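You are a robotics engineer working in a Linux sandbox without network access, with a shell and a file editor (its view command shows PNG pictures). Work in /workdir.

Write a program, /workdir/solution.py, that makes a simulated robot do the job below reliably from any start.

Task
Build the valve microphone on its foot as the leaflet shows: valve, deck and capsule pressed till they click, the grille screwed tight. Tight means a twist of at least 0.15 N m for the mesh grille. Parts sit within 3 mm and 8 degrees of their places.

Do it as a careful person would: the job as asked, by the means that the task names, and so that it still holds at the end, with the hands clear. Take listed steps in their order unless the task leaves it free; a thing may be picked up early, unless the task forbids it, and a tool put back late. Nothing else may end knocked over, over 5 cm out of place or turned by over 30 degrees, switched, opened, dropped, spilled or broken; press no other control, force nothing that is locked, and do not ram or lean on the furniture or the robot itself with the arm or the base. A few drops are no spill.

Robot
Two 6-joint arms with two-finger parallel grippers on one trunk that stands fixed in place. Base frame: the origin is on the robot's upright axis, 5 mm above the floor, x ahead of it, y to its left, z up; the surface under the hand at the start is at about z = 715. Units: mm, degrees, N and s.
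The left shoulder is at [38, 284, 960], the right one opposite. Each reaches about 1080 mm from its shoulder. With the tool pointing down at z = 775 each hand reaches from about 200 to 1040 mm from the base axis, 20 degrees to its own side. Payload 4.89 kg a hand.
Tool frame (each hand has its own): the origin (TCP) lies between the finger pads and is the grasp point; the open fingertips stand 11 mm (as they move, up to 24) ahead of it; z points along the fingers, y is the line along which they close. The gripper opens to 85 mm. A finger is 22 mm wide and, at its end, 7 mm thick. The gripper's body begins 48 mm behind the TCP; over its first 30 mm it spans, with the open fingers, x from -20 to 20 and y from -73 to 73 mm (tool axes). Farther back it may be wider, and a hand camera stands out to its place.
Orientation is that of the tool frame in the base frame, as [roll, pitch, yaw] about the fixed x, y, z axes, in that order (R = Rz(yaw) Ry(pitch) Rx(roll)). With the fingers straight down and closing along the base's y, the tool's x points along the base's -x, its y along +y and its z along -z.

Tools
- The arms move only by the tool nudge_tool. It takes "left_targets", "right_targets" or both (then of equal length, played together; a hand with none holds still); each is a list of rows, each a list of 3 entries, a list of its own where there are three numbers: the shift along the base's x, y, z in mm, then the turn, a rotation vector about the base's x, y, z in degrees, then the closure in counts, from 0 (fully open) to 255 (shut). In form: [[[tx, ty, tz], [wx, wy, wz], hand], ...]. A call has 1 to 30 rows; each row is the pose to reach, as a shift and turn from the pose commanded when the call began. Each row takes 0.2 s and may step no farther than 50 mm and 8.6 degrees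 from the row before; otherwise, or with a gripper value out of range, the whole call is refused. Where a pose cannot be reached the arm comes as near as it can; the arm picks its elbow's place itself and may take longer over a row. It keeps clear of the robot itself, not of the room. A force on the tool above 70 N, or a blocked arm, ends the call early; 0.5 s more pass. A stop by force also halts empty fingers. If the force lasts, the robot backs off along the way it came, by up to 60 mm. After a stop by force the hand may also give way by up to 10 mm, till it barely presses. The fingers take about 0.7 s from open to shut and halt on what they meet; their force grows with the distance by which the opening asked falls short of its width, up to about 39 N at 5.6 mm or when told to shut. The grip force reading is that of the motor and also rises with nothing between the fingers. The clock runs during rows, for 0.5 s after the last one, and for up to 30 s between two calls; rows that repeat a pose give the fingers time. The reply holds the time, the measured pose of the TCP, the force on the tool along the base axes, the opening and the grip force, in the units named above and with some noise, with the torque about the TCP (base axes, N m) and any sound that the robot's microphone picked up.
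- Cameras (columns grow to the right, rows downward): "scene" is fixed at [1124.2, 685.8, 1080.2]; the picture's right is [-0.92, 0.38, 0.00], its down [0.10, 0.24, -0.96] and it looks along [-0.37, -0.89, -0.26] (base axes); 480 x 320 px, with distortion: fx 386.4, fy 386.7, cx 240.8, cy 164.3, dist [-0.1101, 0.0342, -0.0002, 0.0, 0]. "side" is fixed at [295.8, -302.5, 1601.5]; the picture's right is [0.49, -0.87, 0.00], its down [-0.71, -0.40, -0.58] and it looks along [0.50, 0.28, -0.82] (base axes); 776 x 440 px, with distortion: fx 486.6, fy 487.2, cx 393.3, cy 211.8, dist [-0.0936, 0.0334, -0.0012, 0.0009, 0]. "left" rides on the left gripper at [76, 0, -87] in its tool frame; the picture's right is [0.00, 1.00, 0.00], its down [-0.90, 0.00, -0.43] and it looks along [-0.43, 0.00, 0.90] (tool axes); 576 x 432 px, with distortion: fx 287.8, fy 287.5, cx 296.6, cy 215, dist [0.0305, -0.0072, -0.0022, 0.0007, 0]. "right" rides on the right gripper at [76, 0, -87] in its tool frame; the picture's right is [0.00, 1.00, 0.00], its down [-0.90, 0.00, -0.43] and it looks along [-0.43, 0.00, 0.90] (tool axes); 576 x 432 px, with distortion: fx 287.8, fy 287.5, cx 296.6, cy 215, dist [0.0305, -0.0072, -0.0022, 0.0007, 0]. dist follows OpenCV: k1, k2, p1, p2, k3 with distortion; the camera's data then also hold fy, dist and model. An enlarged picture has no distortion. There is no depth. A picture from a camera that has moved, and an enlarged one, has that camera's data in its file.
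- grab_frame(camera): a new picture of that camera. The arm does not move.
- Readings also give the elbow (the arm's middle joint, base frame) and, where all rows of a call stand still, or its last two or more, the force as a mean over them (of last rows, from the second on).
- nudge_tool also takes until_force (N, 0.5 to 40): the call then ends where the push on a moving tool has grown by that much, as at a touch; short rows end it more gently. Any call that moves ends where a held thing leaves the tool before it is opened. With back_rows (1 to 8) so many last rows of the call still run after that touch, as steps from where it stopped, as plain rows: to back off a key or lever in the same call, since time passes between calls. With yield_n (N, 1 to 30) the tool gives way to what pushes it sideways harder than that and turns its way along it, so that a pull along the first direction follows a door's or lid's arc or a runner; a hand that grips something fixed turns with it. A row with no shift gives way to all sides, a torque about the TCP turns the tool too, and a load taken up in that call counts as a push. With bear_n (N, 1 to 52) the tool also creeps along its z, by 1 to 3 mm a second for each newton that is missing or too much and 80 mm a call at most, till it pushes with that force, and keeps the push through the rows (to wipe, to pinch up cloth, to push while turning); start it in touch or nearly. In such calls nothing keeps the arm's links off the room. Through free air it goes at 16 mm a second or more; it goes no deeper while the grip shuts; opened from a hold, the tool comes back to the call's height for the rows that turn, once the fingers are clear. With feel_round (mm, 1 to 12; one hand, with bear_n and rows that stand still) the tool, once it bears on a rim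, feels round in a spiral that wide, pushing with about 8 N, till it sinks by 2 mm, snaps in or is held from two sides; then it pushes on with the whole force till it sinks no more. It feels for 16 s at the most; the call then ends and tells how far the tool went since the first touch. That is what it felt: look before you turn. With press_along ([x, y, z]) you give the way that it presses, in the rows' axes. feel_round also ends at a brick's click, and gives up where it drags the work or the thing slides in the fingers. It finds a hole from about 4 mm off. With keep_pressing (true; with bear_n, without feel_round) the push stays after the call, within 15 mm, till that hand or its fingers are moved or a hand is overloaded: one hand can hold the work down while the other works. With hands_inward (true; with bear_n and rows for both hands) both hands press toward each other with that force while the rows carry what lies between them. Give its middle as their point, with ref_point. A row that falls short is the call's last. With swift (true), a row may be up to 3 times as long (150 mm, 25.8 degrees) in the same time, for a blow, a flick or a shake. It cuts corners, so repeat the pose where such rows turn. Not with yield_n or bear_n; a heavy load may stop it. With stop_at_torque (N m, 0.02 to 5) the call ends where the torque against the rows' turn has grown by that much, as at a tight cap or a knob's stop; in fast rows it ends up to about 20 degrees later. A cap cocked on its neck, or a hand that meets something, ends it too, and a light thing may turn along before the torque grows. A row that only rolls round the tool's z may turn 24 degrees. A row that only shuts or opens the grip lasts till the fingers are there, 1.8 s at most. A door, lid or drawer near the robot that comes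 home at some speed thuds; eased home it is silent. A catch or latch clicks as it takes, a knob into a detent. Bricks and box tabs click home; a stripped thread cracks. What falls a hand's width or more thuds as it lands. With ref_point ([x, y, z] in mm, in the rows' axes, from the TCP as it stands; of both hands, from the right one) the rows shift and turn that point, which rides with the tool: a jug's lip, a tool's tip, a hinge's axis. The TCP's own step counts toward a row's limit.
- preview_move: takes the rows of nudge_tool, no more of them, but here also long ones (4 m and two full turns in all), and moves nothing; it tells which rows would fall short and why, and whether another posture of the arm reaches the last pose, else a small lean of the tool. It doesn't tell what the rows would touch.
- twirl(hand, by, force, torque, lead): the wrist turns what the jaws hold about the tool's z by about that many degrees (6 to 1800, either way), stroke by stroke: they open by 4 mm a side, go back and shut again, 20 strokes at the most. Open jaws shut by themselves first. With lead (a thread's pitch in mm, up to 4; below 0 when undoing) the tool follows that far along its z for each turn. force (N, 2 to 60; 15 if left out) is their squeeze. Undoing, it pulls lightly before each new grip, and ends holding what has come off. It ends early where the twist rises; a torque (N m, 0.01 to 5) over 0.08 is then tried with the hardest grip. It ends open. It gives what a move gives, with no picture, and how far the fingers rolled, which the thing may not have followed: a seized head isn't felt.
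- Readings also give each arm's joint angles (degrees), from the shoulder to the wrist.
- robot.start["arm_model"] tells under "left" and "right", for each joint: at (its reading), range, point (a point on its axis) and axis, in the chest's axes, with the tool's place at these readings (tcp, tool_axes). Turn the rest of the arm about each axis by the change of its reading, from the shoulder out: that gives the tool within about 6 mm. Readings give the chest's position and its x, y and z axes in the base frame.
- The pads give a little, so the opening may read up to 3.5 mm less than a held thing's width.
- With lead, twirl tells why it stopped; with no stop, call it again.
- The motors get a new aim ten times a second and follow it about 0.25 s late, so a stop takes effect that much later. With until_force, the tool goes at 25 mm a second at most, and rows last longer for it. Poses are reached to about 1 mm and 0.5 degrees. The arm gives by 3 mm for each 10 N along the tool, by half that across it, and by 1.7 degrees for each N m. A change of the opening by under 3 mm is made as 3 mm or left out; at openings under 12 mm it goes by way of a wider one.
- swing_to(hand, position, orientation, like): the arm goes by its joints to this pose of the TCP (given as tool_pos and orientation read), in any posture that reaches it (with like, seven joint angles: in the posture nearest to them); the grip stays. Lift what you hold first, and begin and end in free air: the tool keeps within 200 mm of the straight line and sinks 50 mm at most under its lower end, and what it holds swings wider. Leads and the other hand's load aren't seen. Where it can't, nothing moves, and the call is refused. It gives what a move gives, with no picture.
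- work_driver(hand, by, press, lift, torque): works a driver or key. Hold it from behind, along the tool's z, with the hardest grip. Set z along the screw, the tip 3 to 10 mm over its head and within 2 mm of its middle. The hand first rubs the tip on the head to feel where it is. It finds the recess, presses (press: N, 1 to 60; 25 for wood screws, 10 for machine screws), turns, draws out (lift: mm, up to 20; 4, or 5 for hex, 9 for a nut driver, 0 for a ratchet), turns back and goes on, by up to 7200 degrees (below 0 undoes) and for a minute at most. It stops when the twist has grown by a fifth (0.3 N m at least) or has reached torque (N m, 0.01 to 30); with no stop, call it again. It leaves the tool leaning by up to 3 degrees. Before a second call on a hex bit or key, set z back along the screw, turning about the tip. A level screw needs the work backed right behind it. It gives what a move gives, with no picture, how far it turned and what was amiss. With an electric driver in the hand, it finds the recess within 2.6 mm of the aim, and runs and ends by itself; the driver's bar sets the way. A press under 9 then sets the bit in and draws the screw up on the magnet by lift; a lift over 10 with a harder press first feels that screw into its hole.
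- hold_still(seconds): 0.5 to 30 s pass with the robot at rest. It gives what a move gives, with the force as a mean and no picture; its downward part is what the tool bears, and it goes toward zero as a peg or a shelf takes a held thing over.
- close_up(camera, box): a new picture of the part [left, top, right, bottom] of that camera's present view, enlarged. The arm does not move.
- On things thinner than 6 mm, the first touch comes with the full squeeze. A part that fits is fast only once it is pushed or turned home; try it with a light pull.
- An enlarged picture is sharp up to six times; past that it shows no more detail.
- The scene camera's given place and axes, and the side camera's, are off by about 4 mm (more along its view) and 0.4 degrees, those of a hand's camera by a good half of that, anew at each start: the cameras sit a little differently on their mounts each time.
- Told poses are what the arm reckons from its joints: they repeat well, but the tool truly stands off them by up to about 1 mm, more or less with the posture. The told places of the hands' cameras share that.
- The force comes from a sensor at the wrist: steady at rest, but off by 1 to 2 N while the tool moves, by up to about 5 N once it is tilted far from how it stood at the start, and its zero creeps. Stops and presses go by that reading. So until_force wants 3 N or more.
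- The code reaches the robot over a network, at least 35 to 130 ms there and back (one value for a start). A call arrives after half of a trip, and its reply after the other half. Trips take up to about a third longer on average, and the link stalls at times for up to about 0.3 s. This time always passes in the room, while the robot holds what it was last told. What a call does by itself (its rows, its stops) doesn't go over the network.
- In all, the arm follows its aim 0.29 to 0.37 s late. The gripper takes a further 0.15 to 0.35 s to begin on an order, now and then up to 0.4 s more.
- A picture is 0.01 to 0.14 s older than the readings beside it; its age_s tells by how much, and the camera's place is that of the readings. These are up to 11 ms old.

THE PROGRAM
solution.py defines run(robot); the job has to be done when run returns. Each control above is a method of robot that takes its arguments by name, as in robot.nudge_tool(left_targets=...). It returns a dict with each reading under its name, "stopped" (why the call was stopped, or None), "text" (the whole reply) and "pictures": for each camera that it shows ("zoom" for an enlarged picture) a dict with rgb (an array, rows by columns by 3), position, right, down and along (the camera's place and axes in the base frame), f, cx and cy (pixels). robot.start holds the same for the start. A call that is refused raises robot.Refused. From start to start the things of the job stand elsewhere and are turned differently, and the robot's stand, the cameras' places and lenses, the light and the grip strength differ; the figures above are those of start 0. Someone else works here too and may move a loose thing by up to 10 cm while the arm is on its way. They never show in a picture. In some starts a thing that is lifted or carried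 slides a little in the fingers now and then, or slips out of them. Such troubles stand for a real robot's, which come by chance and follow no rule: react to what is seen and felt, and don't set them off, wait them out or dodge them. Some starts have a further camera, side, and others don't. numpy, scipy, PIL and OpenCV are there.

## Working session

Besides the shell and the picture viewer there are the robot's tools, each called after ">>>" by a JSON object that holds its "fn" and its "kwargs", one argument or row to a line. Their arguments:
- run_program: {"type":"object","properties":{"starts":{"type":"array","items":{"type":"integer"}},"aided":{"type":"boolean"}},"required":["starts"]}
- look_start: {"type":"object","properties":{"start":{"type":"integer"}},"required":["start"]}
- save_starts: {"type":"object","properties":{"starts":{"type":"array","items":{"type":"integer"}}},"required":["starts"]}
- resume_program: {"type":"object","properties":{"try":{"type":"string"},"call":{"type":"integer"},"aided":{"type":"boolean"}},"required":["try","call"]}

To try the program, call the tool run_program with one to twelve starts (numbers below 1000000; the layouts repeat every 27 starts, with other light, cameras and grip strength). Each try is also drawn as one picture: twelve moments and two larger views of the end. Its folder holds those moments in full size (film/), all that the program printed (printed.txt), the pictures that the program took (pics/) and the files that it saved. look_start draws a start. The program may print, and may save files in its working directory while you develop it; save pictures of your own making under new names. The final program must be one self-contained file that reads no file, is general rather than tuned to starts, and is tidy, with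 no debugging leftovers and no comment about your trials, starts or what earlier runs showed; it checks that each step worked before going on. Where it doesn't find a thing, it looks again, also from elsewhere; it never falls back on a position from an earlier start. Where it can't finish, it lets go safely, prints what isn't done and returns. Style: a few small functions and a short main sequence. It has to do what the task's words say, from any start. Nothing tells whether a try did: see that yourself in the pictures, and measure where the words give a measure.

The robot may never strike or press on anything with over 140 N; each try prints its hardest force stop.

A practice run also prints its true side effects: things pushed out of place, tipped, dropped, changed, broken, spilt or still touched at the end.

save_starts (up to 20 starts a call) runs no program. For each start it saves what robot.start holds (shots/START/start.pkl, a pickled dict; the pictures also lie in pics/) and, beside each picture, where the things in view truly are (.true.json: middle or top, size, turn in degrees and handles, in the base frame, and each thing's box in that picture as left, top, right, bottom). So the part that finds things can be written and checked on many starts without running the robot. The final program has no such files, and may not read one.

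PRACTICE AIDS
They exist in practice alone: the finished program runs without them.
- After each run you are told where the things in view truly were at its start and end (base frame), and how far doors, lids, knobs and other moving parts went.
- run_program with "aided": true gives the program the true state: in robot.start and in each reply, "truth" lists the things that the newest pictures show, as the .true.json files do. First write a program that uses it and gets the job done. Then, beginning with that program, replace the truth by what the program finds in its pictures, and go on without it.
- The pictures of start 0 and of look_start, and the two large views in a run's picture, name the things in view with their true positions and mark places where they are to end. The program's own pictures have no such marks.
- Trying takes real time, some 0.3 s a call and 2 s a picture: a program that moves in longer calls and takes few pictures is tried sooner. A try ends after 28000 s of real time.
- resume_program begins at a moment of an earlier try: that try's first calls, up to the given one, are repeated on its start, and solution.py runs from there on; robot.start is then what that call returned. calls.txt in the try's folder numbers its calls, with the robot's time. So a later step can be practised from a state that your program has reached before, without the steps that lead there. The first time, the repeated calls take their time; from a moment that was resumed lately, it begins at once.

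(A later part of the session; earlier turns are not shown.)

View /workdir/v/a.png

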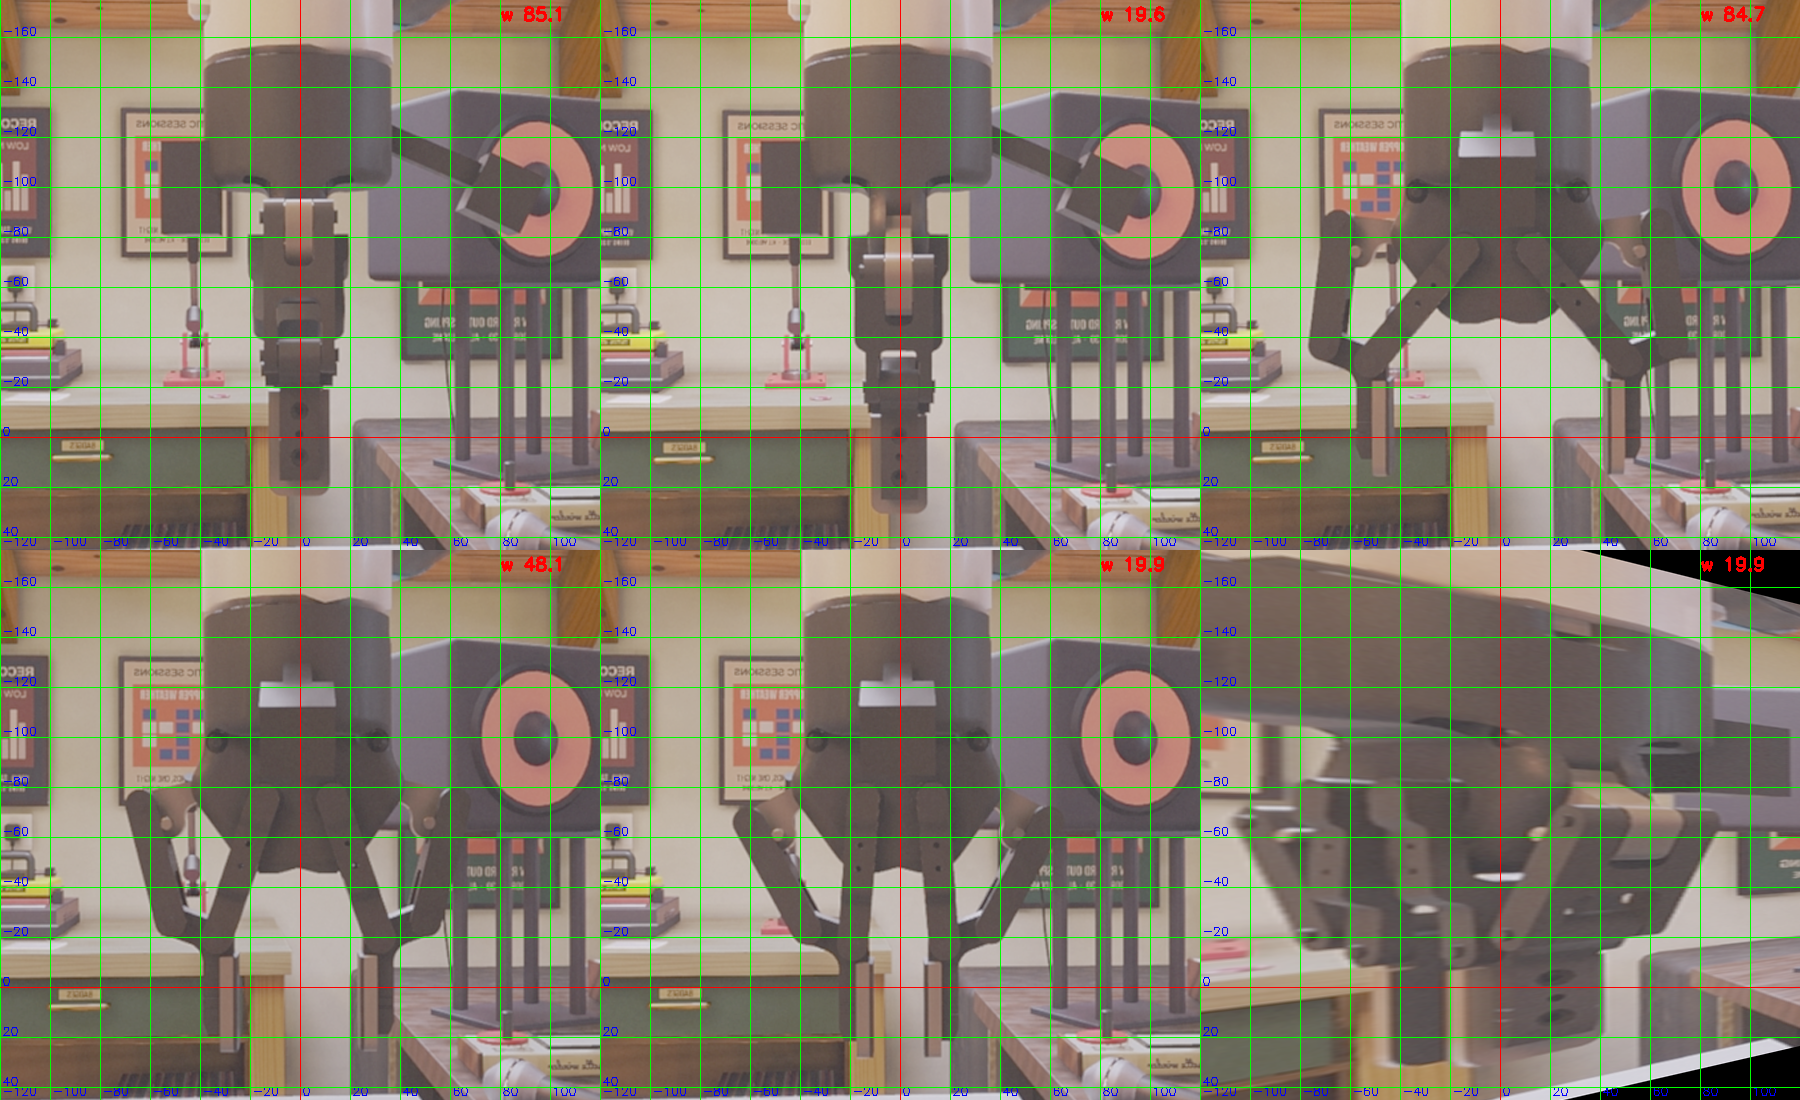

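```bash
cd /workdir && ls && cat lib0.py && cat kin0.py
```

```text
__pycache__
cal.pkl
cal0.py
cal1.py
cal2.pkl
fit0.py
kin0.py
lay.py
lib0.py
mont.py
pad0.py
pad1.py
padd.pkl
pics
runs
shots
solution.py
start0
top.py
v
import numpy as np
from scipy.spatial.transform import Rotation as Rot
def R_of(o): return Rot.from_euler('xyz',o,degrees=True).as_matrix()
def rv(v): return Rot.from_rotvec(v,degrees=True).as_matrix()
DOWN=np.diag([-1.,1,-1])
def tool(yaw,tilt=0,az=None):
    R=rv([0,0,yaw])@DOWN
    if tilt:
        az=yaw if az is None else az
        R=rv(np.array([np.sin(np.radians(az)),-np.cos(np.radians(az)),0])*tilt)@R
    return R
class B:
    def __init__(s,robot):
        s.r=robot;s.s=dict(robot.start);s.g={'left':0,'right':0}
    def pose(s,h): return np.array(s.s[h+'_tool_pos']),R_of(s.s[h+'_orientation'])
    def call(s,name,**k):
        r=getattr(s.r,name)(**k);s.s.update(r);return r
    def move(s,h,p=None,R=None,g=None,step=45,**k):
        p0,R0=s.pose(h)
        d=np.zeros(3) if p is None else np.array(p)-p0
        w=np.zeros(3) if R is None else Rot.from_matrix(R@R0.T).as_rotvec(degrees=True)
        if g is not None: s.g[h]=g
        n=int(max(1,np.ceil(np.linalg.norm(d)/step),np.ceil(np.linalg.norm(w)/8)))
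        if n>30:
            n=30
        rows=[[(d*i/n).tolist(),(w*i/n).tolist(),s.g[h]] for i in range(1,n+1)]
        r=s.call('nudge_tool',**{h+'_targets':rows},**k)
        if r['stopped'] and not k: raise RuntimeError(r['stopped'])
        return r
    def zoom(s,cam,P,half,pic=None):
        pic=pic or s.r.grab_frame(camera=cam)['pictures'][cam]
        d=np.array(P)-pic['position'];z=d@pic['along']
        u=pic['cx']+pic['f']*(d@pic['right'])/z;v=pic['cy']+pic['f']*(d@pic['down'])/z
        H,W=pic['rgb'].shape[:2]
        hh=max(half*pic['f']/z,H/12);hw=hh*W/H
        u=np.clip(u,hw,W-hw);v=np.clip(v,hh,H-hh)
        return s.r.close_up(camera=cam,box=[int(u-hw),int(v-hh),int(u+hw),int(v+hh)])
    def truth(s,name):
        return [t for t in s.s['truth'] if name in t['name']][0]
def cam_pose(P,R,dist):
    "TCP position so that the hand camera looks at P from dist"
    return np.array(P)-R@(np.array([76,0,-87])+dist*np.array([-0.4314,0,0.9022]))

def tip(w): return 11+np.sqrt(57.15**2-(w/2-4.9)**2)-43.04
def cnt(w): return int(np.clip((85-w)/85*255,0,255))
import numpy as np
from lib0 import *
SIDE={'left':1,'right':-1}
def ik(h,p,R):
    s=SIDE[h];base=np.array([60,420*s,960.])
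    c=np.array(p)-242*R[:,2]-base
    r=np.hypot(*c[:2])
    if r<140: return None
    psi=np.arctan2(c[1],c[0])+s*np.arcsin(134/r)
    u=np.array([np.cos(psi),np.sin(psi),0]);n=np.array([-u[1],u[0],0])
    w=np.cross(R[:,2],n);sn=np.linalg.norm(w);w/=sn
    W=c-100*w;a,b=W@u,W[2];D=np.hypot(a,b)
    ce=(D*D-425**2-392**2)/(2*425*392)
    if abs(ce)>1: return None
    q3=np.arccos(ce);q2=np.arctan2(a,b)-np.arctan2(392*np.sin(q3),425+392*ce)
    q4=q2+q3+np.arctan2(w[2],w@u)
    q5=np.arctan2(sn,s*R[:,2]@n)
    q6=np.arctan2(-s*(R[:,1]@w),-R[:,0]@w)
    return np.degrees([-s*psi,q2,q3,q4,q5,q6])
if __name__=='__main__':
    import pickle,glob
    for s in range(6):
        st=pickle.load(open(f'shots/{s}/start.pkl','rb'))
        for h in SIDE:
            print(h,np.round(ik(h,st[h+'_tool_pos'],R_of(st[h+'_orientation'])),1),st[h+'_joint angles'])
```

```bash
cd /workdir && cat fit0.py && cat pad1.py && cat pad0.py && cat top.py && cat lay.py && cat mont.py
```

```text
import numpy as np,cv2,pickle
from scipy.spatial.transform import Rotation as Rot
# piece: (x offset, profile [(r,z,edge?)...] going from the bottom axis outwards and up, solid?)
def P(*a): return np.array(a,float)
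SH={
'foot':[(0,P((0,0,0),(57.9,0,1),(57.9,10.8,1),(14,17,0),(11.8,17,0),(11.8,38,0),(24,38,1),(24,44.1,1),(20.16,44.1,1),(20.16,49.5,1),(12.6,49.5,1),(12.6,57,1),(11.17,57,1),(11.17,49.5,1),(0,49.5,0)),1)]+[(x,P((0,49,0),(2.11,49,0),(2.11,133,1),(1.3,134.1,1),(0,134.1,0)),1) for x in(15.2,-15.2)],
'can':[(0,P((0,0,0),(9.6,0,1),(10.53,1.1,1),(10.53,21.4,1),(9.6,22.5,1),(6.92,22.5,1),(0,22.5,0)),1)],
'card':[(0,P((0,0,0),(19.7,0,1),(19.7,2.8,1),(11.8,2.8,1),(11.8,13.9,1),(9.2,13.9,1),(9.2,2.8,1),(0,2.8,0)),1)]+[(x,P((2.7,2.8,1)),0) for x in(15.2,-15.2)],
'valve':[(0,P((0,0,0),(8,0,0),(8.94,1,1),(8.94,11.9,1),(5.4,11.9,0),(5.4,35,0),(7.8,35,0),(7.8,38,1),(0,38,0)),1),(0,P((8.8,13,0),(8.8,37,0)),0)],
'deck':[(0,P((0,0,0),(19.8,0,1),(19.8,10,1),(19.4,10,0),(19.4,17.8,1),(5.18,17.8,1),(5.18,10,1),(0,10,0)),1)]+[(x,P((2.5,0,1)),0) for x in(15.2,-15.2)],
'capsule':[(0,P((0,0,0),(3.9,0,1),(5,1.1,1),(5,7.4,1),(14.95,7.4,1),(14.95,18.2,1),(13.97,19.3,1),(11.34,19.3,1),(0,19.3,0)),1)],
'ring':[(0,P((20.6,0,1),(24.2,0,1),(24.2,9.9,1),(20.6,9.9,1),(20.6,0,0)),1)],
'tube':[(0,P((20.6,0,1),(24,0,1),(24,83.5,1),(20.6,83.5,1),(20.6,0,0)),1)],
'grille':[(0,P((20,0,1),(24.1,0,1),(24.1,10.3,1),(24.1,39.6,1),(22,45.5,1),(12,49.3,0),(0,50,0),(0,42,0),(20,42,0),(20,0,0)),1)],
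'windscreen':[(0,P((24.8,0,1),(29.45,0,1),(29.45,35.8,1),(27,43.7,0),(18.9,49.8,0),(0,52,0),(0,44,0),(24.8,42,0),(24.8,0,0)),1)],
}
def raster(prof):
    m=np.zeros((1500,700),np.uint8)
    cv2.fillPoly(m,[np.round((prof[:,:2]+[1,1])*10).astype(np.int32)-np.where(prof[:,:1]==0,[10,0],0).astype(np.int32)],1)
    return cv2.erode(m,np.ones((5,5)))
def hidden(shape,X,eye,ras):
    d=eye-X;d/=np.linalg.norm(d,axis=1)[:,None]
    L=max(2*shape[0][1][:,0].max(),shape[0][1][:,1].max())*1.3
    Q=X[:,None]+d[:,None]*np.linspace(.7,L,90)[:,None]
    h=np.zeros(len(X),bool)
    for (x,prof,solid),m in zip(shape,ras):
        if solid:
            r=np.hypot(Q[...,0]-x,Q[...,1])
            h|=m[np.clip((Q[...,2]+1)*10+.5,0,1499).astype(int),np.clip((r+1)*10+.5,0,699).astype(int)].any(1)
    return h
def samples(shape,eye,step=1.5):
    "rows: piece,i,j,frac,phi"
    S=[]
    for k,(x,prof,solid) in enumerate(shape):
        e=eye-[x,0,0];rho=np.hypot(e[0],e[1]);az=np.arctan2(e[1],e[0])
        for i,(r,z,ed) in enumerate(prof):
            if ed:
                n=int(np.clip(2*np.pi*r/step,20,80));S+=[(k,i,i,0,a) for a in np.arange(n)*2*np.pi/n]
            if i+1<len(prof):
                dr,dz=prof[i+1,:2]-(r,z)
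                if dz>1.5:
                    c=(r+dr/dz*(e[2]-z))/rho
                    if abs(c)<1:
                        n=int(np.clip(dz/step,2,30))
                        S+=[(k,i,i+1,f,az+s*np.arccos(c)) for s in(1,-1) for f in (np.arange(n)+.5)/n]
    return np.array(S)
def points(shape,S):
    X=np.zeros((len(S),3));T=X.copy()
    for k,(x,prof,_) in enumerate(shape):
        m=S[:,0]==k;i,j,f,a=S[m,1].astype(int),S[m,2].astype(int),S[m,3],S[m,4]
        rz=prof[i,:2]*(1-f[:,None])+prof[j,:2]*f[:,None];d=prof[j,:2]-prof[i,:2]
        X[m]=np.c_[x+rz[:,0]*np.cos(a),rz[:,0]*np.sin(a),rz[:,1]]
        T[m]=np.where((i==j)[:,None],np.c_[-np.sin(a),np.cos(a),0*a],np.c_[d[:,0]*np.cos(a),d[:,0]*np.sin(a),d[:,1]])
    return X,T/np.linalg.norm(T,axis=1)[:,None]
class View:
    def __init__(s,pic):
        s.p=np.array(pic['position'],float);U,_,V=np.linalg.svd(np.array([pic['right'],pic['down'],pic['along']],float).T);s.R=U@V
        s.f=pic['f'];s.c=np.array([pic['cx'],pic['cy']]);s.rgb=pic['rgb']
        s.im=cv2.GaussianBlur(np.sqrt(pic['rgb'].astype('f4')+8),(0,0),1.0)
    def pose(s,d): return s.p+s.R@d[:3],s.R@Rot.from_rotvec(d[3:],degrees=True).as_matrix()
    def proj(s,X,d):
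        p,R=s.pose(d);Y=(X-p)@R;return s.c+s.f*Y[:,:2]/Y[:,2:]
    def search(s,uv,n,sig):
        L=int(2.5*sig)+3;t=np.arange(-L,L+1.);g=0
        for o in(-1.5,0,1.5):
            Q=(uv[:,None]+n[:,None]*t[:,None]+o*n[:,None,::-1]*[1,-1]).astype('f4')
            g=g+cv2.remap(s.im,Q[...,0],Q[...,1],cv2.INTER_LINEAR,borderMode=cv2.BORDER_REPLICATE)/3
        e=np.linalg.norm(g[:,2:]-g[:,:-2],axis=2)/2
        a,b,c=e[:,:-2],e[:,1:-1],e[:,2:];t=t[2:-2]
        q=np.where((b>=a)&(b>c),b*b/(b*b+.25**2)*np.exp(-t*t/2/sig**2),0)
        k=q.argmax(1);i=np.arange(len(k));a,b,c=a[i,k],b[i,k],c[i,k]
        return t[k]+.5*(a-c)/np.minimum(a-2*b+c,-1e-6).clip(None,-1e-6)*(q[i,k]>0),b*b/(b*b+.25**2)*(q[i,k]>0)
def normal(v,X,T,d):
    uv=v.proj(X,d);t=v.proj(X+.1*T,d)-uv;t/=np.linalg.norm(t,axis=1)[:,None]+1e-9
    return uv,t[:,::-1]*[1,-1]
def draw(v,uv,w=None,z=1):
    im=cv2.resize(v.rgb[...,::-1].copy(),None,fx=z,fy=z)
    for k,p in enumerate(uv): cv2.circle(im,tuple(np.round(((p+.5)*z-.5)*16).astype(int).clip(-9999,99999).tolist()),10,(0,255,0) if w is None or w[k]>.3 else (0,0,255),-1,cv2.LINE_AA,4)
    return im
from pad0 import *
from scipy.optimize import least_squares
np.set_printoptions(suppress=True,linewidth=200)
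R0=np.array([[0,1,0],[-.9022,0,-.4314],[-.4314,0,.9022]]).T
M={'left':[74.1,-1.05,-86.55],'right':[76.36,1.44,-87.39]}
sets=[]
for s in(2,7,15):
    T,o=pickle.load(open(f'runs/008_start{s}/out.pkl','rb'));o=[x for x in o if x['what']=='pad']
    for k in(0,2,4):
        vs=[]
        for x in o[k:k+2]:
            v=View(x['pic']);v.p=np.array(M[x['hand']]);v.R=Rot.from_rotvec([0,.05,0],degrees=True).as_matrix()@R0;vs.append((x['side'],v))
        sets.append([s,o[k]['hand'],vs,np.zeros(6)])
def lines(a):
    Q=L.copy();Q[2:,:2]+=(Q[2:,2]*a[:4,None])[:,None];Q[[0,3,4,5],:2,0]*=1+a[4]/11;return Q
# coarse: best image shift per pad
for st in sets:
    obs=[]
    for side,v in st[2]:
        X,T,k=pts(L,side);uv,n=normal(v,X,T,st[3])
        gx=cv2.Sobel(v.im,-1,1,0)/8;gy=cv2.Sobel(v.im,-1,0,1)/8
        xx,yy,xy=(gx*gx).sum(2),(gy*gy).sum(2),(gx*gy).sum(2);A=cv2.GaussianBlur(np.dstack([xx-yy,2*xy])/(xx+yy+.15**2)[...,None],(0,0),2)
        c=np.c_[n[:,0]**2-n[:,1]**2,2*n[:,0]*n[:,1]];u=np.round(uv).astype(int)
        S=np.array([[(A[np.clip(u[:,1]+dy,0,430),np.clip(u[:,0]+dx,0,570)]*c).sum() for dx in range(-40,41)] for dy in range(-40,41)])
        dy,dx=np.array(np.unravel_index(S.argmax(),S.shape))-40;obs.append((v,X,uv+[dx,dy]))
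    st[3]=least_squares(lambda d:np.r_[np.concatenate([(v.proj(X,d)-u).ravel() for v,X,u in obs])/10,d*[.3,.3,.3,3,3,3]],np.zeros(6)).x
a=np.zeros(5)
for sig in(4,3,2,2,1.5,1.5,1.5):
    obs=[]
    for i,st in enumerate(sets):
        for side,v in st[2]:
            X,T,k=pts(lines(a),side);uv,n=normal(v,X,T,st[3]);t,w=v.search(uv,n,sig);obs.append((i,side,v,uv+n*t[:,None],n,w,k))
    f=lambda x:np.r_[np.concatenate([((v.proj(pts(lines(x[:5]),side)[0],x[5+6*i:11+6*i])-u)*n).sum(1)*np.sqrt(w)/.4 for i,side,v,u,n,w,k in obs]),x[5:]*np.tile([.5,.5,.5,5,5,5],len(sets))]
    r=least_squares(f,np.r_[a,np.concatenate([st[3] for st in sets])],loss='cauchy');a=r.x[:5]
    for i,st in enumerate(sets): st[3]=r.x[5+6*i:11+6*i]
print(a.round(2),np.median(abs(r.fun))*.4);print(lines(a)[:,:2].round(2).tolist())
for st in sets: print(st[0],st[1],st[3].round(2),C[st[0]][0].round(2) if st[1]=='left' else '')
pickle.dump({st[0]:st[3] for st in sets if st[1]=='left'},open('padd.pkl','wb'))
from fit0 import *
from mont import mont
SHc,C=pickle.load(open('cal.pkl','rb'))
# lines on the +y pad: start, end, free direction
L=[[(-11,42.5,6),(-11,42.5,-22),(1,0,0)],[(-6,42.5,11),(6,42.5,11),(0,0,1)],[(9.7,44,9.9),(9.7,49,9.9),(0,0,1)],
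   [(11,49.5,6),(11,49.5,-24),(0,1,0)],[(11,43.8,6),(11,43.8,-24),(0,1,0)],[(11,44.5,-26.5),(11,49,-26.5),(0,0,1)]]
L=np.array(L,float)
def pts(L,side):
    f=np.linspace(0,1,14)[:,None,None];X=(L[:,0]*(1-f)+L[:,1]*f).reshape(-1,3)*[1,side,1]
    T=np.tile(L[:,1]-L[:,0],(14,1))*[1,side,1];return X,T/np.linalg.norm(T,axis=1)[:,None],np.tile(np.arange(len(L)),14)
def toolview(x):
    v=View(x['pic']);p,R=x['pose'];v.p=R.T@(v.p-p);v.R=R.T@v.R;return v
if __name__=='__main__':
  ims=[]
  for s in(2,15):
    T,o=pickle.load(open(f'runs/008_start{s}/out.pkl','rb'))
    for x in [x for x in o if x['what']=='pad' and x['hand']=='left']:
        v=toolview(x);print(v.p.round(2),v.R[:,2].round(4),x['w'],v.f)
        X,T,k=pts(L,x['side']);uv,n=normal(v,X,T,C[s][0]);t,w=v.search(uv,n,6)
        du=((v.proj(X+L[k,2]*[1,x['side'],1],C[s][0])-uv)*n).sum(1)
        print(s,[round(float(np.median((t/du)[k==i])),2) for i in range(len(L))])
        v.rgb=(np.sqrt(v.rgb/255.)*255).astype('u1');ims.append(draw(v,uv)[30:,100:480])
  mont(ims,'v/a.png',4)
import json,glob,pickle,numpy as np,sys,cv2
from mont import mont
def proj(c,P):
    d=P-c['position'];z=d@c['along'];x=d@c['right']/z;y=d@c['down']/z
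    k1,k2,p1,p2,_=c.get('dist',[0]*5);r2=x*x+y*y;k=1+k1*r2+k2*r2*r2
    u=c['cx']+c['f']*(x*k+2*p1*x*y+p2*(r2+2*x*x));v=c['cy']+c.get('fy',c['f'])*(y*k+p1*(r2+2*y*y)+2*p2*x*y)
    bad=(z<10)|(r2>2.2);return np.where(bad,-9,u),np.where(bad,-9,v)
def truth(s):
    th={}
    for f in glob.glob(f'shots/{s}/pics/*.true.json'):
        for t in json.load(open(f))['things']: th[t['name'].split()[-1]]=t
    return th
if __name__=='__main__':
  ims=[]
  for s in map(int,sys.argv[1:]):
    st=pickle.load(open(f'shots/{s}/start.pkl','rb'));th=truth(s)
    z=th['valve']['foot_top_z'][0]-12
    X,Y=np.meshgrid(np.arange(1350,0,-3.),np.arange(900,-900,-3.),indexing='ij')
    P=np.stack([X,Y,X*0+z],-1);c=st['pictures']['side'];u,v=proj(c,P)
    im=cv2.remap(c['rgb'][...,::-1].copy(),u.astype('f4'),v.astype('f4'),1)
    px=lambda p:(int((900-p[1])/3),int((1350-p[0])/3))
    for x in range(0,1400,200): cv2.line(im,px((x,900)),px((x,-900)),(90,90,90),1)
    for y in range(-800,900,200): cv2.line(im,px((0,y)),px((1350,y)),(90,90,90),1)
    for b in (420,-420): cv2.circle(im,px((60,b)),20,(0,0,255),2);cv2.circle(im,px((60,b)),int(926/3),(0,0,255),1)
    if 'lead' in th: cv2.circle(im,px(th['lead']['centre']),4,(255,0,0),-1)
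    cv2.putText(im,str(s),(5,25),0,.9,(0,255,0),2)
    ims.append(im)
  mont(ims,'v/a.png',3)
import json,glob,pickle,numpy as np,sys
for s in map(int,sys.argv[1:]):
    st=pickle.load(open(f'shots/{s}/start.pkl','rb'))
    th={}
    for f in glob.glob(f'shots/{s}/pics/*.true.json'):
        for t in json.load(open(f))['things']: th[t['name']]=t
    print('== start',s,s%27,list(st['pictures']),st['left_tool_pos'],st['right_tool_pos'],[ (k,np.round(p['position']).tolist(),p['rgb'].shape[:2],p['f']) for k,p in st['pictures'].items() if k in('scene','side')], st['pictures']['left']['rgb'].shape,st['pictures']['left']['f'])
    print('   ','; '.join(f"{n.split()[-1]} {[int(x) for x in th[n]['centre']]} {th[n].get('size',[0])[0]} t{th[n].get('tilt')}" for n in sorted(th) if n.split()[-1] in('tube','can','capsule','foot','grille')))
import sys,cv2,numpy as np
def mont(files,out,cols=3,w=None,label=True):
    ims=[cv2.imread(f) if isinstance(f,str) else f for f in files]
    if w: ims=[cv2.resize(i,(w,int(i.shape[0]*w/i.shape[1])),interpolation=cv2.INTER_AREA if w<i.shape[1] else cv2.INTER_CUBIC) for i in ims]
    H=max(i.shape[0] for i in ims);W=max(i.shape[1] for i in ims)
    rows=(len(ims)+cols-1)//cols
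    M=np.zeros((rows*H,cols*W,3),np.uint8)
    for k,i in enumerate(ims):
        r,c=divmod(k,cols);M[r*H:r*H+i.shape[0],c*W:c*W+i.shape[1]]=i
        if label and isinstance(files[k],str):
            t='/'.join(files[k].split('/')[-3:]).replace('pics/','').replace('.png','')
            cv2.putText(M,t,(c*W+3,r*H+14),0,0.45,(0,255,0),1)
    cv2.imwrite(out,M)
if __name__=='__main__':
    mont(sys.argv[4:],sys.argv[1],int(sys.argv[2]),int(sys.argv[3]) or None)
```

```bash
cd /workdir && python3 lay.py 0 1 2 3 4 5 6 7 8 9 10 11 12 13 14 15 16 17 18 19 | cut -c1-330; ls runs; ls start0/pics; cat start0/pics/*side*.true.json 2>/dev/null | head -80
```

```text
== start 0 0 ['scene', 'right', 'left', 'side'] [613.3, 195.2, 1023.3] [663.5, -403.7, 1039.9] [('scene', [1124.0, 686.0, 1080.0], (320, 480), 386.4), ('side', [296.0, -302.0, 1602.0], (440, 776), 486.6)] (432, 576, 3) 287.8
    tube [667, -282, 760] 52.0 t0; grille [641, -57, 747] 52.0 t14; capsule [996, 10, 737] 32.0 t0; foot [813, -59, 799] 125.0 t0; can [974, 111, 727] 23.0 t0
== start 1 1 ['scene', 'right', 'left', 'side'] [546.8, 371.3, 1026.0] [369.4, -118.8, 1033.0] [('scene', [1358.0, 808.0, 1140.0], (320, 480), 388.5), ('side', [1331.0, 800.0, 1856.0], (440, 776), 559.5)] (432, 576, 3) 287.8
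    tube [629, 13, 779] 47.0 t0; grille [659, 107, 763] 47.0 t0; capsule [919, 235, 736] 29.0 t0; can [813, 197, 737] 21.0 t0
== start 2 2 ['scene', 'right', 'left', 'side'] [651.1, 418.4, 1004.3] [546.4, -128.6, 1040.5] [('scene', [760.0, 1050.0, 1153.0], (320, 480), 367.0), ('side', [1249.0, 412.0, 1604.0], (440, 776), 404.4)] (432, 576, 3) 287.8
    tube [797, -22, 757] 45.0 t0; grille [713, -22, 741] 45.0 t0; capsule [954, 306, 726] 28.0 t0; foot [767, 225, 792] 110.0 t0; can [950, 403, 727] 20.0 t90
== start 3 3 ['scene', 'right', 'left', 'side'] [608.6, 262.6, 1079.6] [351.0, -165.8, 1010.0] [('scene', [1181.0, 682.0, 1286.0], (320, 480), 390.8), ('side', [1520.0, 990.0, 1965.0], (440, 776), 559.5)] (432, 576, 3) 287.8
    tube [506, -44, 769] 50.0 t0; grille [509, 50, 751] 50.0 t0; capsule [888, -99, 748] 31.0 t0; foot [766, 24, 807] 121.0 t0; can [679, -178, 737] 22.0 t0
== start 4 4 ['scene', 'right', 'left', 'side'] [560.9, -15.8, 1033.6] [355.0, -434.5, 1028.6] [('scene', [1492.0, 64.0, 1266.0], (320, 480), 373.8), ('side', [1438.0, 142.0, 1867.0], (440, 776), 559.5)] (432, 576, 3) 287.8
    tube [548, -258, 765] 49.0 t0; grille [613, -351, 760] 49.0 t0; capsule [989, -411, 744] 31.0 t0; can [958, -489, 733] 22.0 t90
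== start 5 5 ['scene', 'right', 'left', 'side'] [541.2, 463.0, 1050.2] [549.6, -106.9, 983.9] [('scene', [764.0, 1101.0, 1179.0], (320, 480), 390.8), ('side', [44.0, 118.0, 1480.0], (440, 776), 559.5)] (432, 576, 3) 287.8
    tube [783, 117, 765] 46.0 t0; grille [605, 71, 738] 46.0 t180; capsule [1020, 452, 723] 29.0 t0; can [925, 124, 736] 20.0 t0
== start 6 6 ['scene', 'right', 'left', 'side'] [541.7, 143.4, 988.9] [403.6, -249.0, 1092.5] [('scene', [1590.0, 130.0, 1164.0], (320, 480), 357.4), ('side', [1216.0, 252.0, 1641.0], (440, 776), 434.8)] (432, 576, 3) 287.8
    tube [620, -146, 782] 47.0 t0; grille [550, -33, 753] 47.0 t90; capsule [832, -189, 751] 29.0 t0; foot [802, -85, 807] 112.0 t0; can [966, -173, 752] 21.0 t0
== start 7 7 ['scene', 'right', 'left', 'side'] [497.2, 505.2, 1002.9] [560.2, -24.6, 987.5] [('scene', [816.0, 1835.0, 1476.0], (320, 480), 390.8), ('side', [906.0, 916.0, 1533.0], (440, 776), 473.0)] (432, 576, 3) 287.8
    tube [766, 122, 774] 49.0 t0; grille [654, 98, 745] 49.0 t0; capsule [950, 129, 729] 31.0 t0; can [757, 416, 731] 22.0 t0
== start 8 8 ['scene', 'right', 'left', 'side'] [530.5, 180.9, 1016.1] [606.1, -343.9, 1077.2] [('scene', [1023.0, 694.0, 1231.0], (320, 480), 366.6), ('side', [-88.0, -92.0, 1383.0], (440, 776), 559.5)] (432, 576, 3) 287.8
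    tube [565, -302, 736] 45.0 t90; grille [454, -116, 738] 45.0 t180; capsule [866, 144, 723] 28.0 t0; foot [735, -67, 789] 108.0 t0; can [865, -214, 725] 20.0 t0
== start 9 9 ['scene', 'right', 'left', 'side'] [665.0, 49.2, 990.2] [569.7, -383.0, 1061.0] [('scene', [1076.0, 552.0, 1171.0], (320, 480), 388.5), ('side', [156.0, -217.0, 1526.0], (440, 776), 559.5)] (432, 576, 3) 287.8
    tube [648, -274, 761] 44.0 t0; grille [557, -132, 734] 44.0 t0; capsule [924, 6, 724] 28.0 t90; foot [736, -131, 784] 107.0 t0; can [970, -68, 733] 20.0 t0
== start 10 10 ['scene', 'right', 'left', 'side'] [658.4, 140.6, 992.9] [711.9, -362.9, 982.9] [('scene', [142.0, -570.0, 1228.0], (320, 480), 390.8), ('side', [928.0, 646.0, 1323.0], (440, 776), 521.8)] (432, 576, 3) 287.8
    tube [649, -283, 768] 49.0 t0; grille [658, -182, 750] 49.0 t0; capsule [678, 26, 723] 30.0 t36; foot [729, -79, 793] 118.0 t0; can [970, -45, 724] 22.0 t0
== start 11 11 ['scene', 'right', 'left', 'side'] [526.5, 193.0, 1029.9] [354.9, -156.2, 1008.1] [('scene', [122.0, 536.0, 1144.0], (320, 480), 373.7), ('side', [1538.0, 187.0, 1766.0], (440, 776), 559.5)] (432, 576, 3) 287.8
    tube [655, -203, 785] 50.0 t0; grille [503, -124, 756] 50.0 t0; capsule [1013, -162, 740] 31.0 t0; can [966, -25, 741] 22.0 t90
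== start 12 12 ['scene', 'right', 'left', 'side'] [571.5, 550.0, 1094.6] [560.3, 14.0, 1034.1] [('scene', [1350.0, 972.0, 1145.0], (320, 480), 371.7), ('side', [1208.0, 1059.0, 1856.0], (440, 776), 559.5)] (432, 576, 3) 287.8
    tube [708, 166, 780] 46.0 t0; grille [663, 235, 763] 46.0 t0; capsule [1017, 378, 748] 29.0 t0; can [1015, 276, 737] 21.0 t90
== start 13 13 ['scene', 'right', 'left', 'side'] [541.4, 146.9, 1041.8] [655.7, -310.2, 1036.3] [('scene', [-97.0, -55.0, 1185.0], (320, 480), 390.8), ('side', [863.0, 923.0, 1589.0], (440, 776), 559.5)] (432, 576, 3) 287.8
    tube [589, -281, 761] 47.0 t0; grille [652, -244, 756] 47.0 t0; capsule [861, 12, 741] 29.0 t0; foot [789, -117, 797] 114.0 t0; can [858, 97, 730] 21.0 t0
== start 14 14 ['scene', 'right', 'left', 'side'] [556.3, 68.3, 1063.7] [370.0, -296.1, 990.4] [('scene', [1678.0, 518.0, 1349.0], (320, 480), 390.8), ('side', [1913.0, 372.0, 1909.0], (440, 776), 559.5)] (432, 576, 3) 287.8
    tube [639, -278, 780] 49.0 t0; grille [633, -173, 763] 49.0 t0; capsule [950, -299, 747] 30.0 t0; can [997, -200, 736] 21.0 t90
== start 15 15 ['scene', 'right', 'left', 'side'] [542.3, 354.2, 1060.8] [553.6, -88.5, 1026.0] [('scene', [704.0, 1093.0, 1256.0], (320, 480), 390.8), ('side', [86.0, 5.0, 1575.0], (440, 776), 559.5)] (432, 576, 3) 287.8
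    tube [808, 107, 763] 46.0 t0; grille [610, 114, 736] 46.0 t0; capsule [770, 296, 732] 29.0 t0; can [958, 145, 733] 20.0 t0
== start 16 16 ['scene', 'right', 'left', 'side'] [553.2, 90.9, 993.8] [438.0, -436.1, 1000.5] [('scene', [14.0, 121.0, 1246.0], (320, 480), 368.6), ('side', [1306.0, 355.0, 1336.0], (440, 776), 557.1)] (432, 576, 3) 287.8
    tube [546, -308, 751] 47.0 t90; grille [572, -222, 753] 47.0 t0; capsule [1043, -151, 738] 29.0 t0; can [966, -395, 751] 21.0 t0
== start 17 17 ['scene', 'right', 'left', 'side'] [559.7, 226.5, 1054.8] [643.3, -447.5, 1056.8] [('scene', [1066.0, 993.0, 1371.0], (320, 480), 390.8), ('side', [121.0, -118.0, 1567.0], (440, 776), 559.5)] (432, 576, 3) 287.8
    tube [598, -281, 756] 51.0 t0; grille [656, -174, 751] 51.0 t0; capsule [845, 173, 722] 32.0 t0; can [847, -113, 736] 23.0 t0
== start 18 18 ['scene', 'right', 'left', 'side'] [577.8, 501.8, 1015.2] [557.3, -61.4, 1059.5] [('scene', [1210.0, 929.0, 1233.0], (320, 480), 359.4), ('side', [1443.0, 1342.0, 1910.0], (440, 776), 559.5)] (432, 576, 3) 287.8
    tube [658, 71, 766] 48.0 t0; grille [733, 41, 760] 48.0 t0; capsule [851, 366, 734] 30.0 t0; can [933, 418, 735] 21.0 t90
== start 19 19 ['scene', 'right', 'left', 'side'] [638.4, 188.3, 1027.3] [538.1, -326.0, 987.0] [('scene', [1196.0, 1015.0, 1304.0], (320, 480), 390.8), ('side', [172.0, -260.0, 1570.0], (440, 776), 559.5)] (432, 576, 3) 287.8
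    tube [665, -37, 768] 49.0 t0; grille [647, -196, 744] 49.0 t15; capsule [898, -125, 735] 31.0 t0; foot [805, -14, 793] 119.0 t0; can [999, 49, 736] 22.0 t0
002_start0
003_start0
005_start0
006_start3
007_start15
008_start15
008_start2
008_start7
009_start2
000_left.json
000_left.png
000_right.json
000_right.png
000_scene.json
000_scene.png
000_side.json
000_side.png
```

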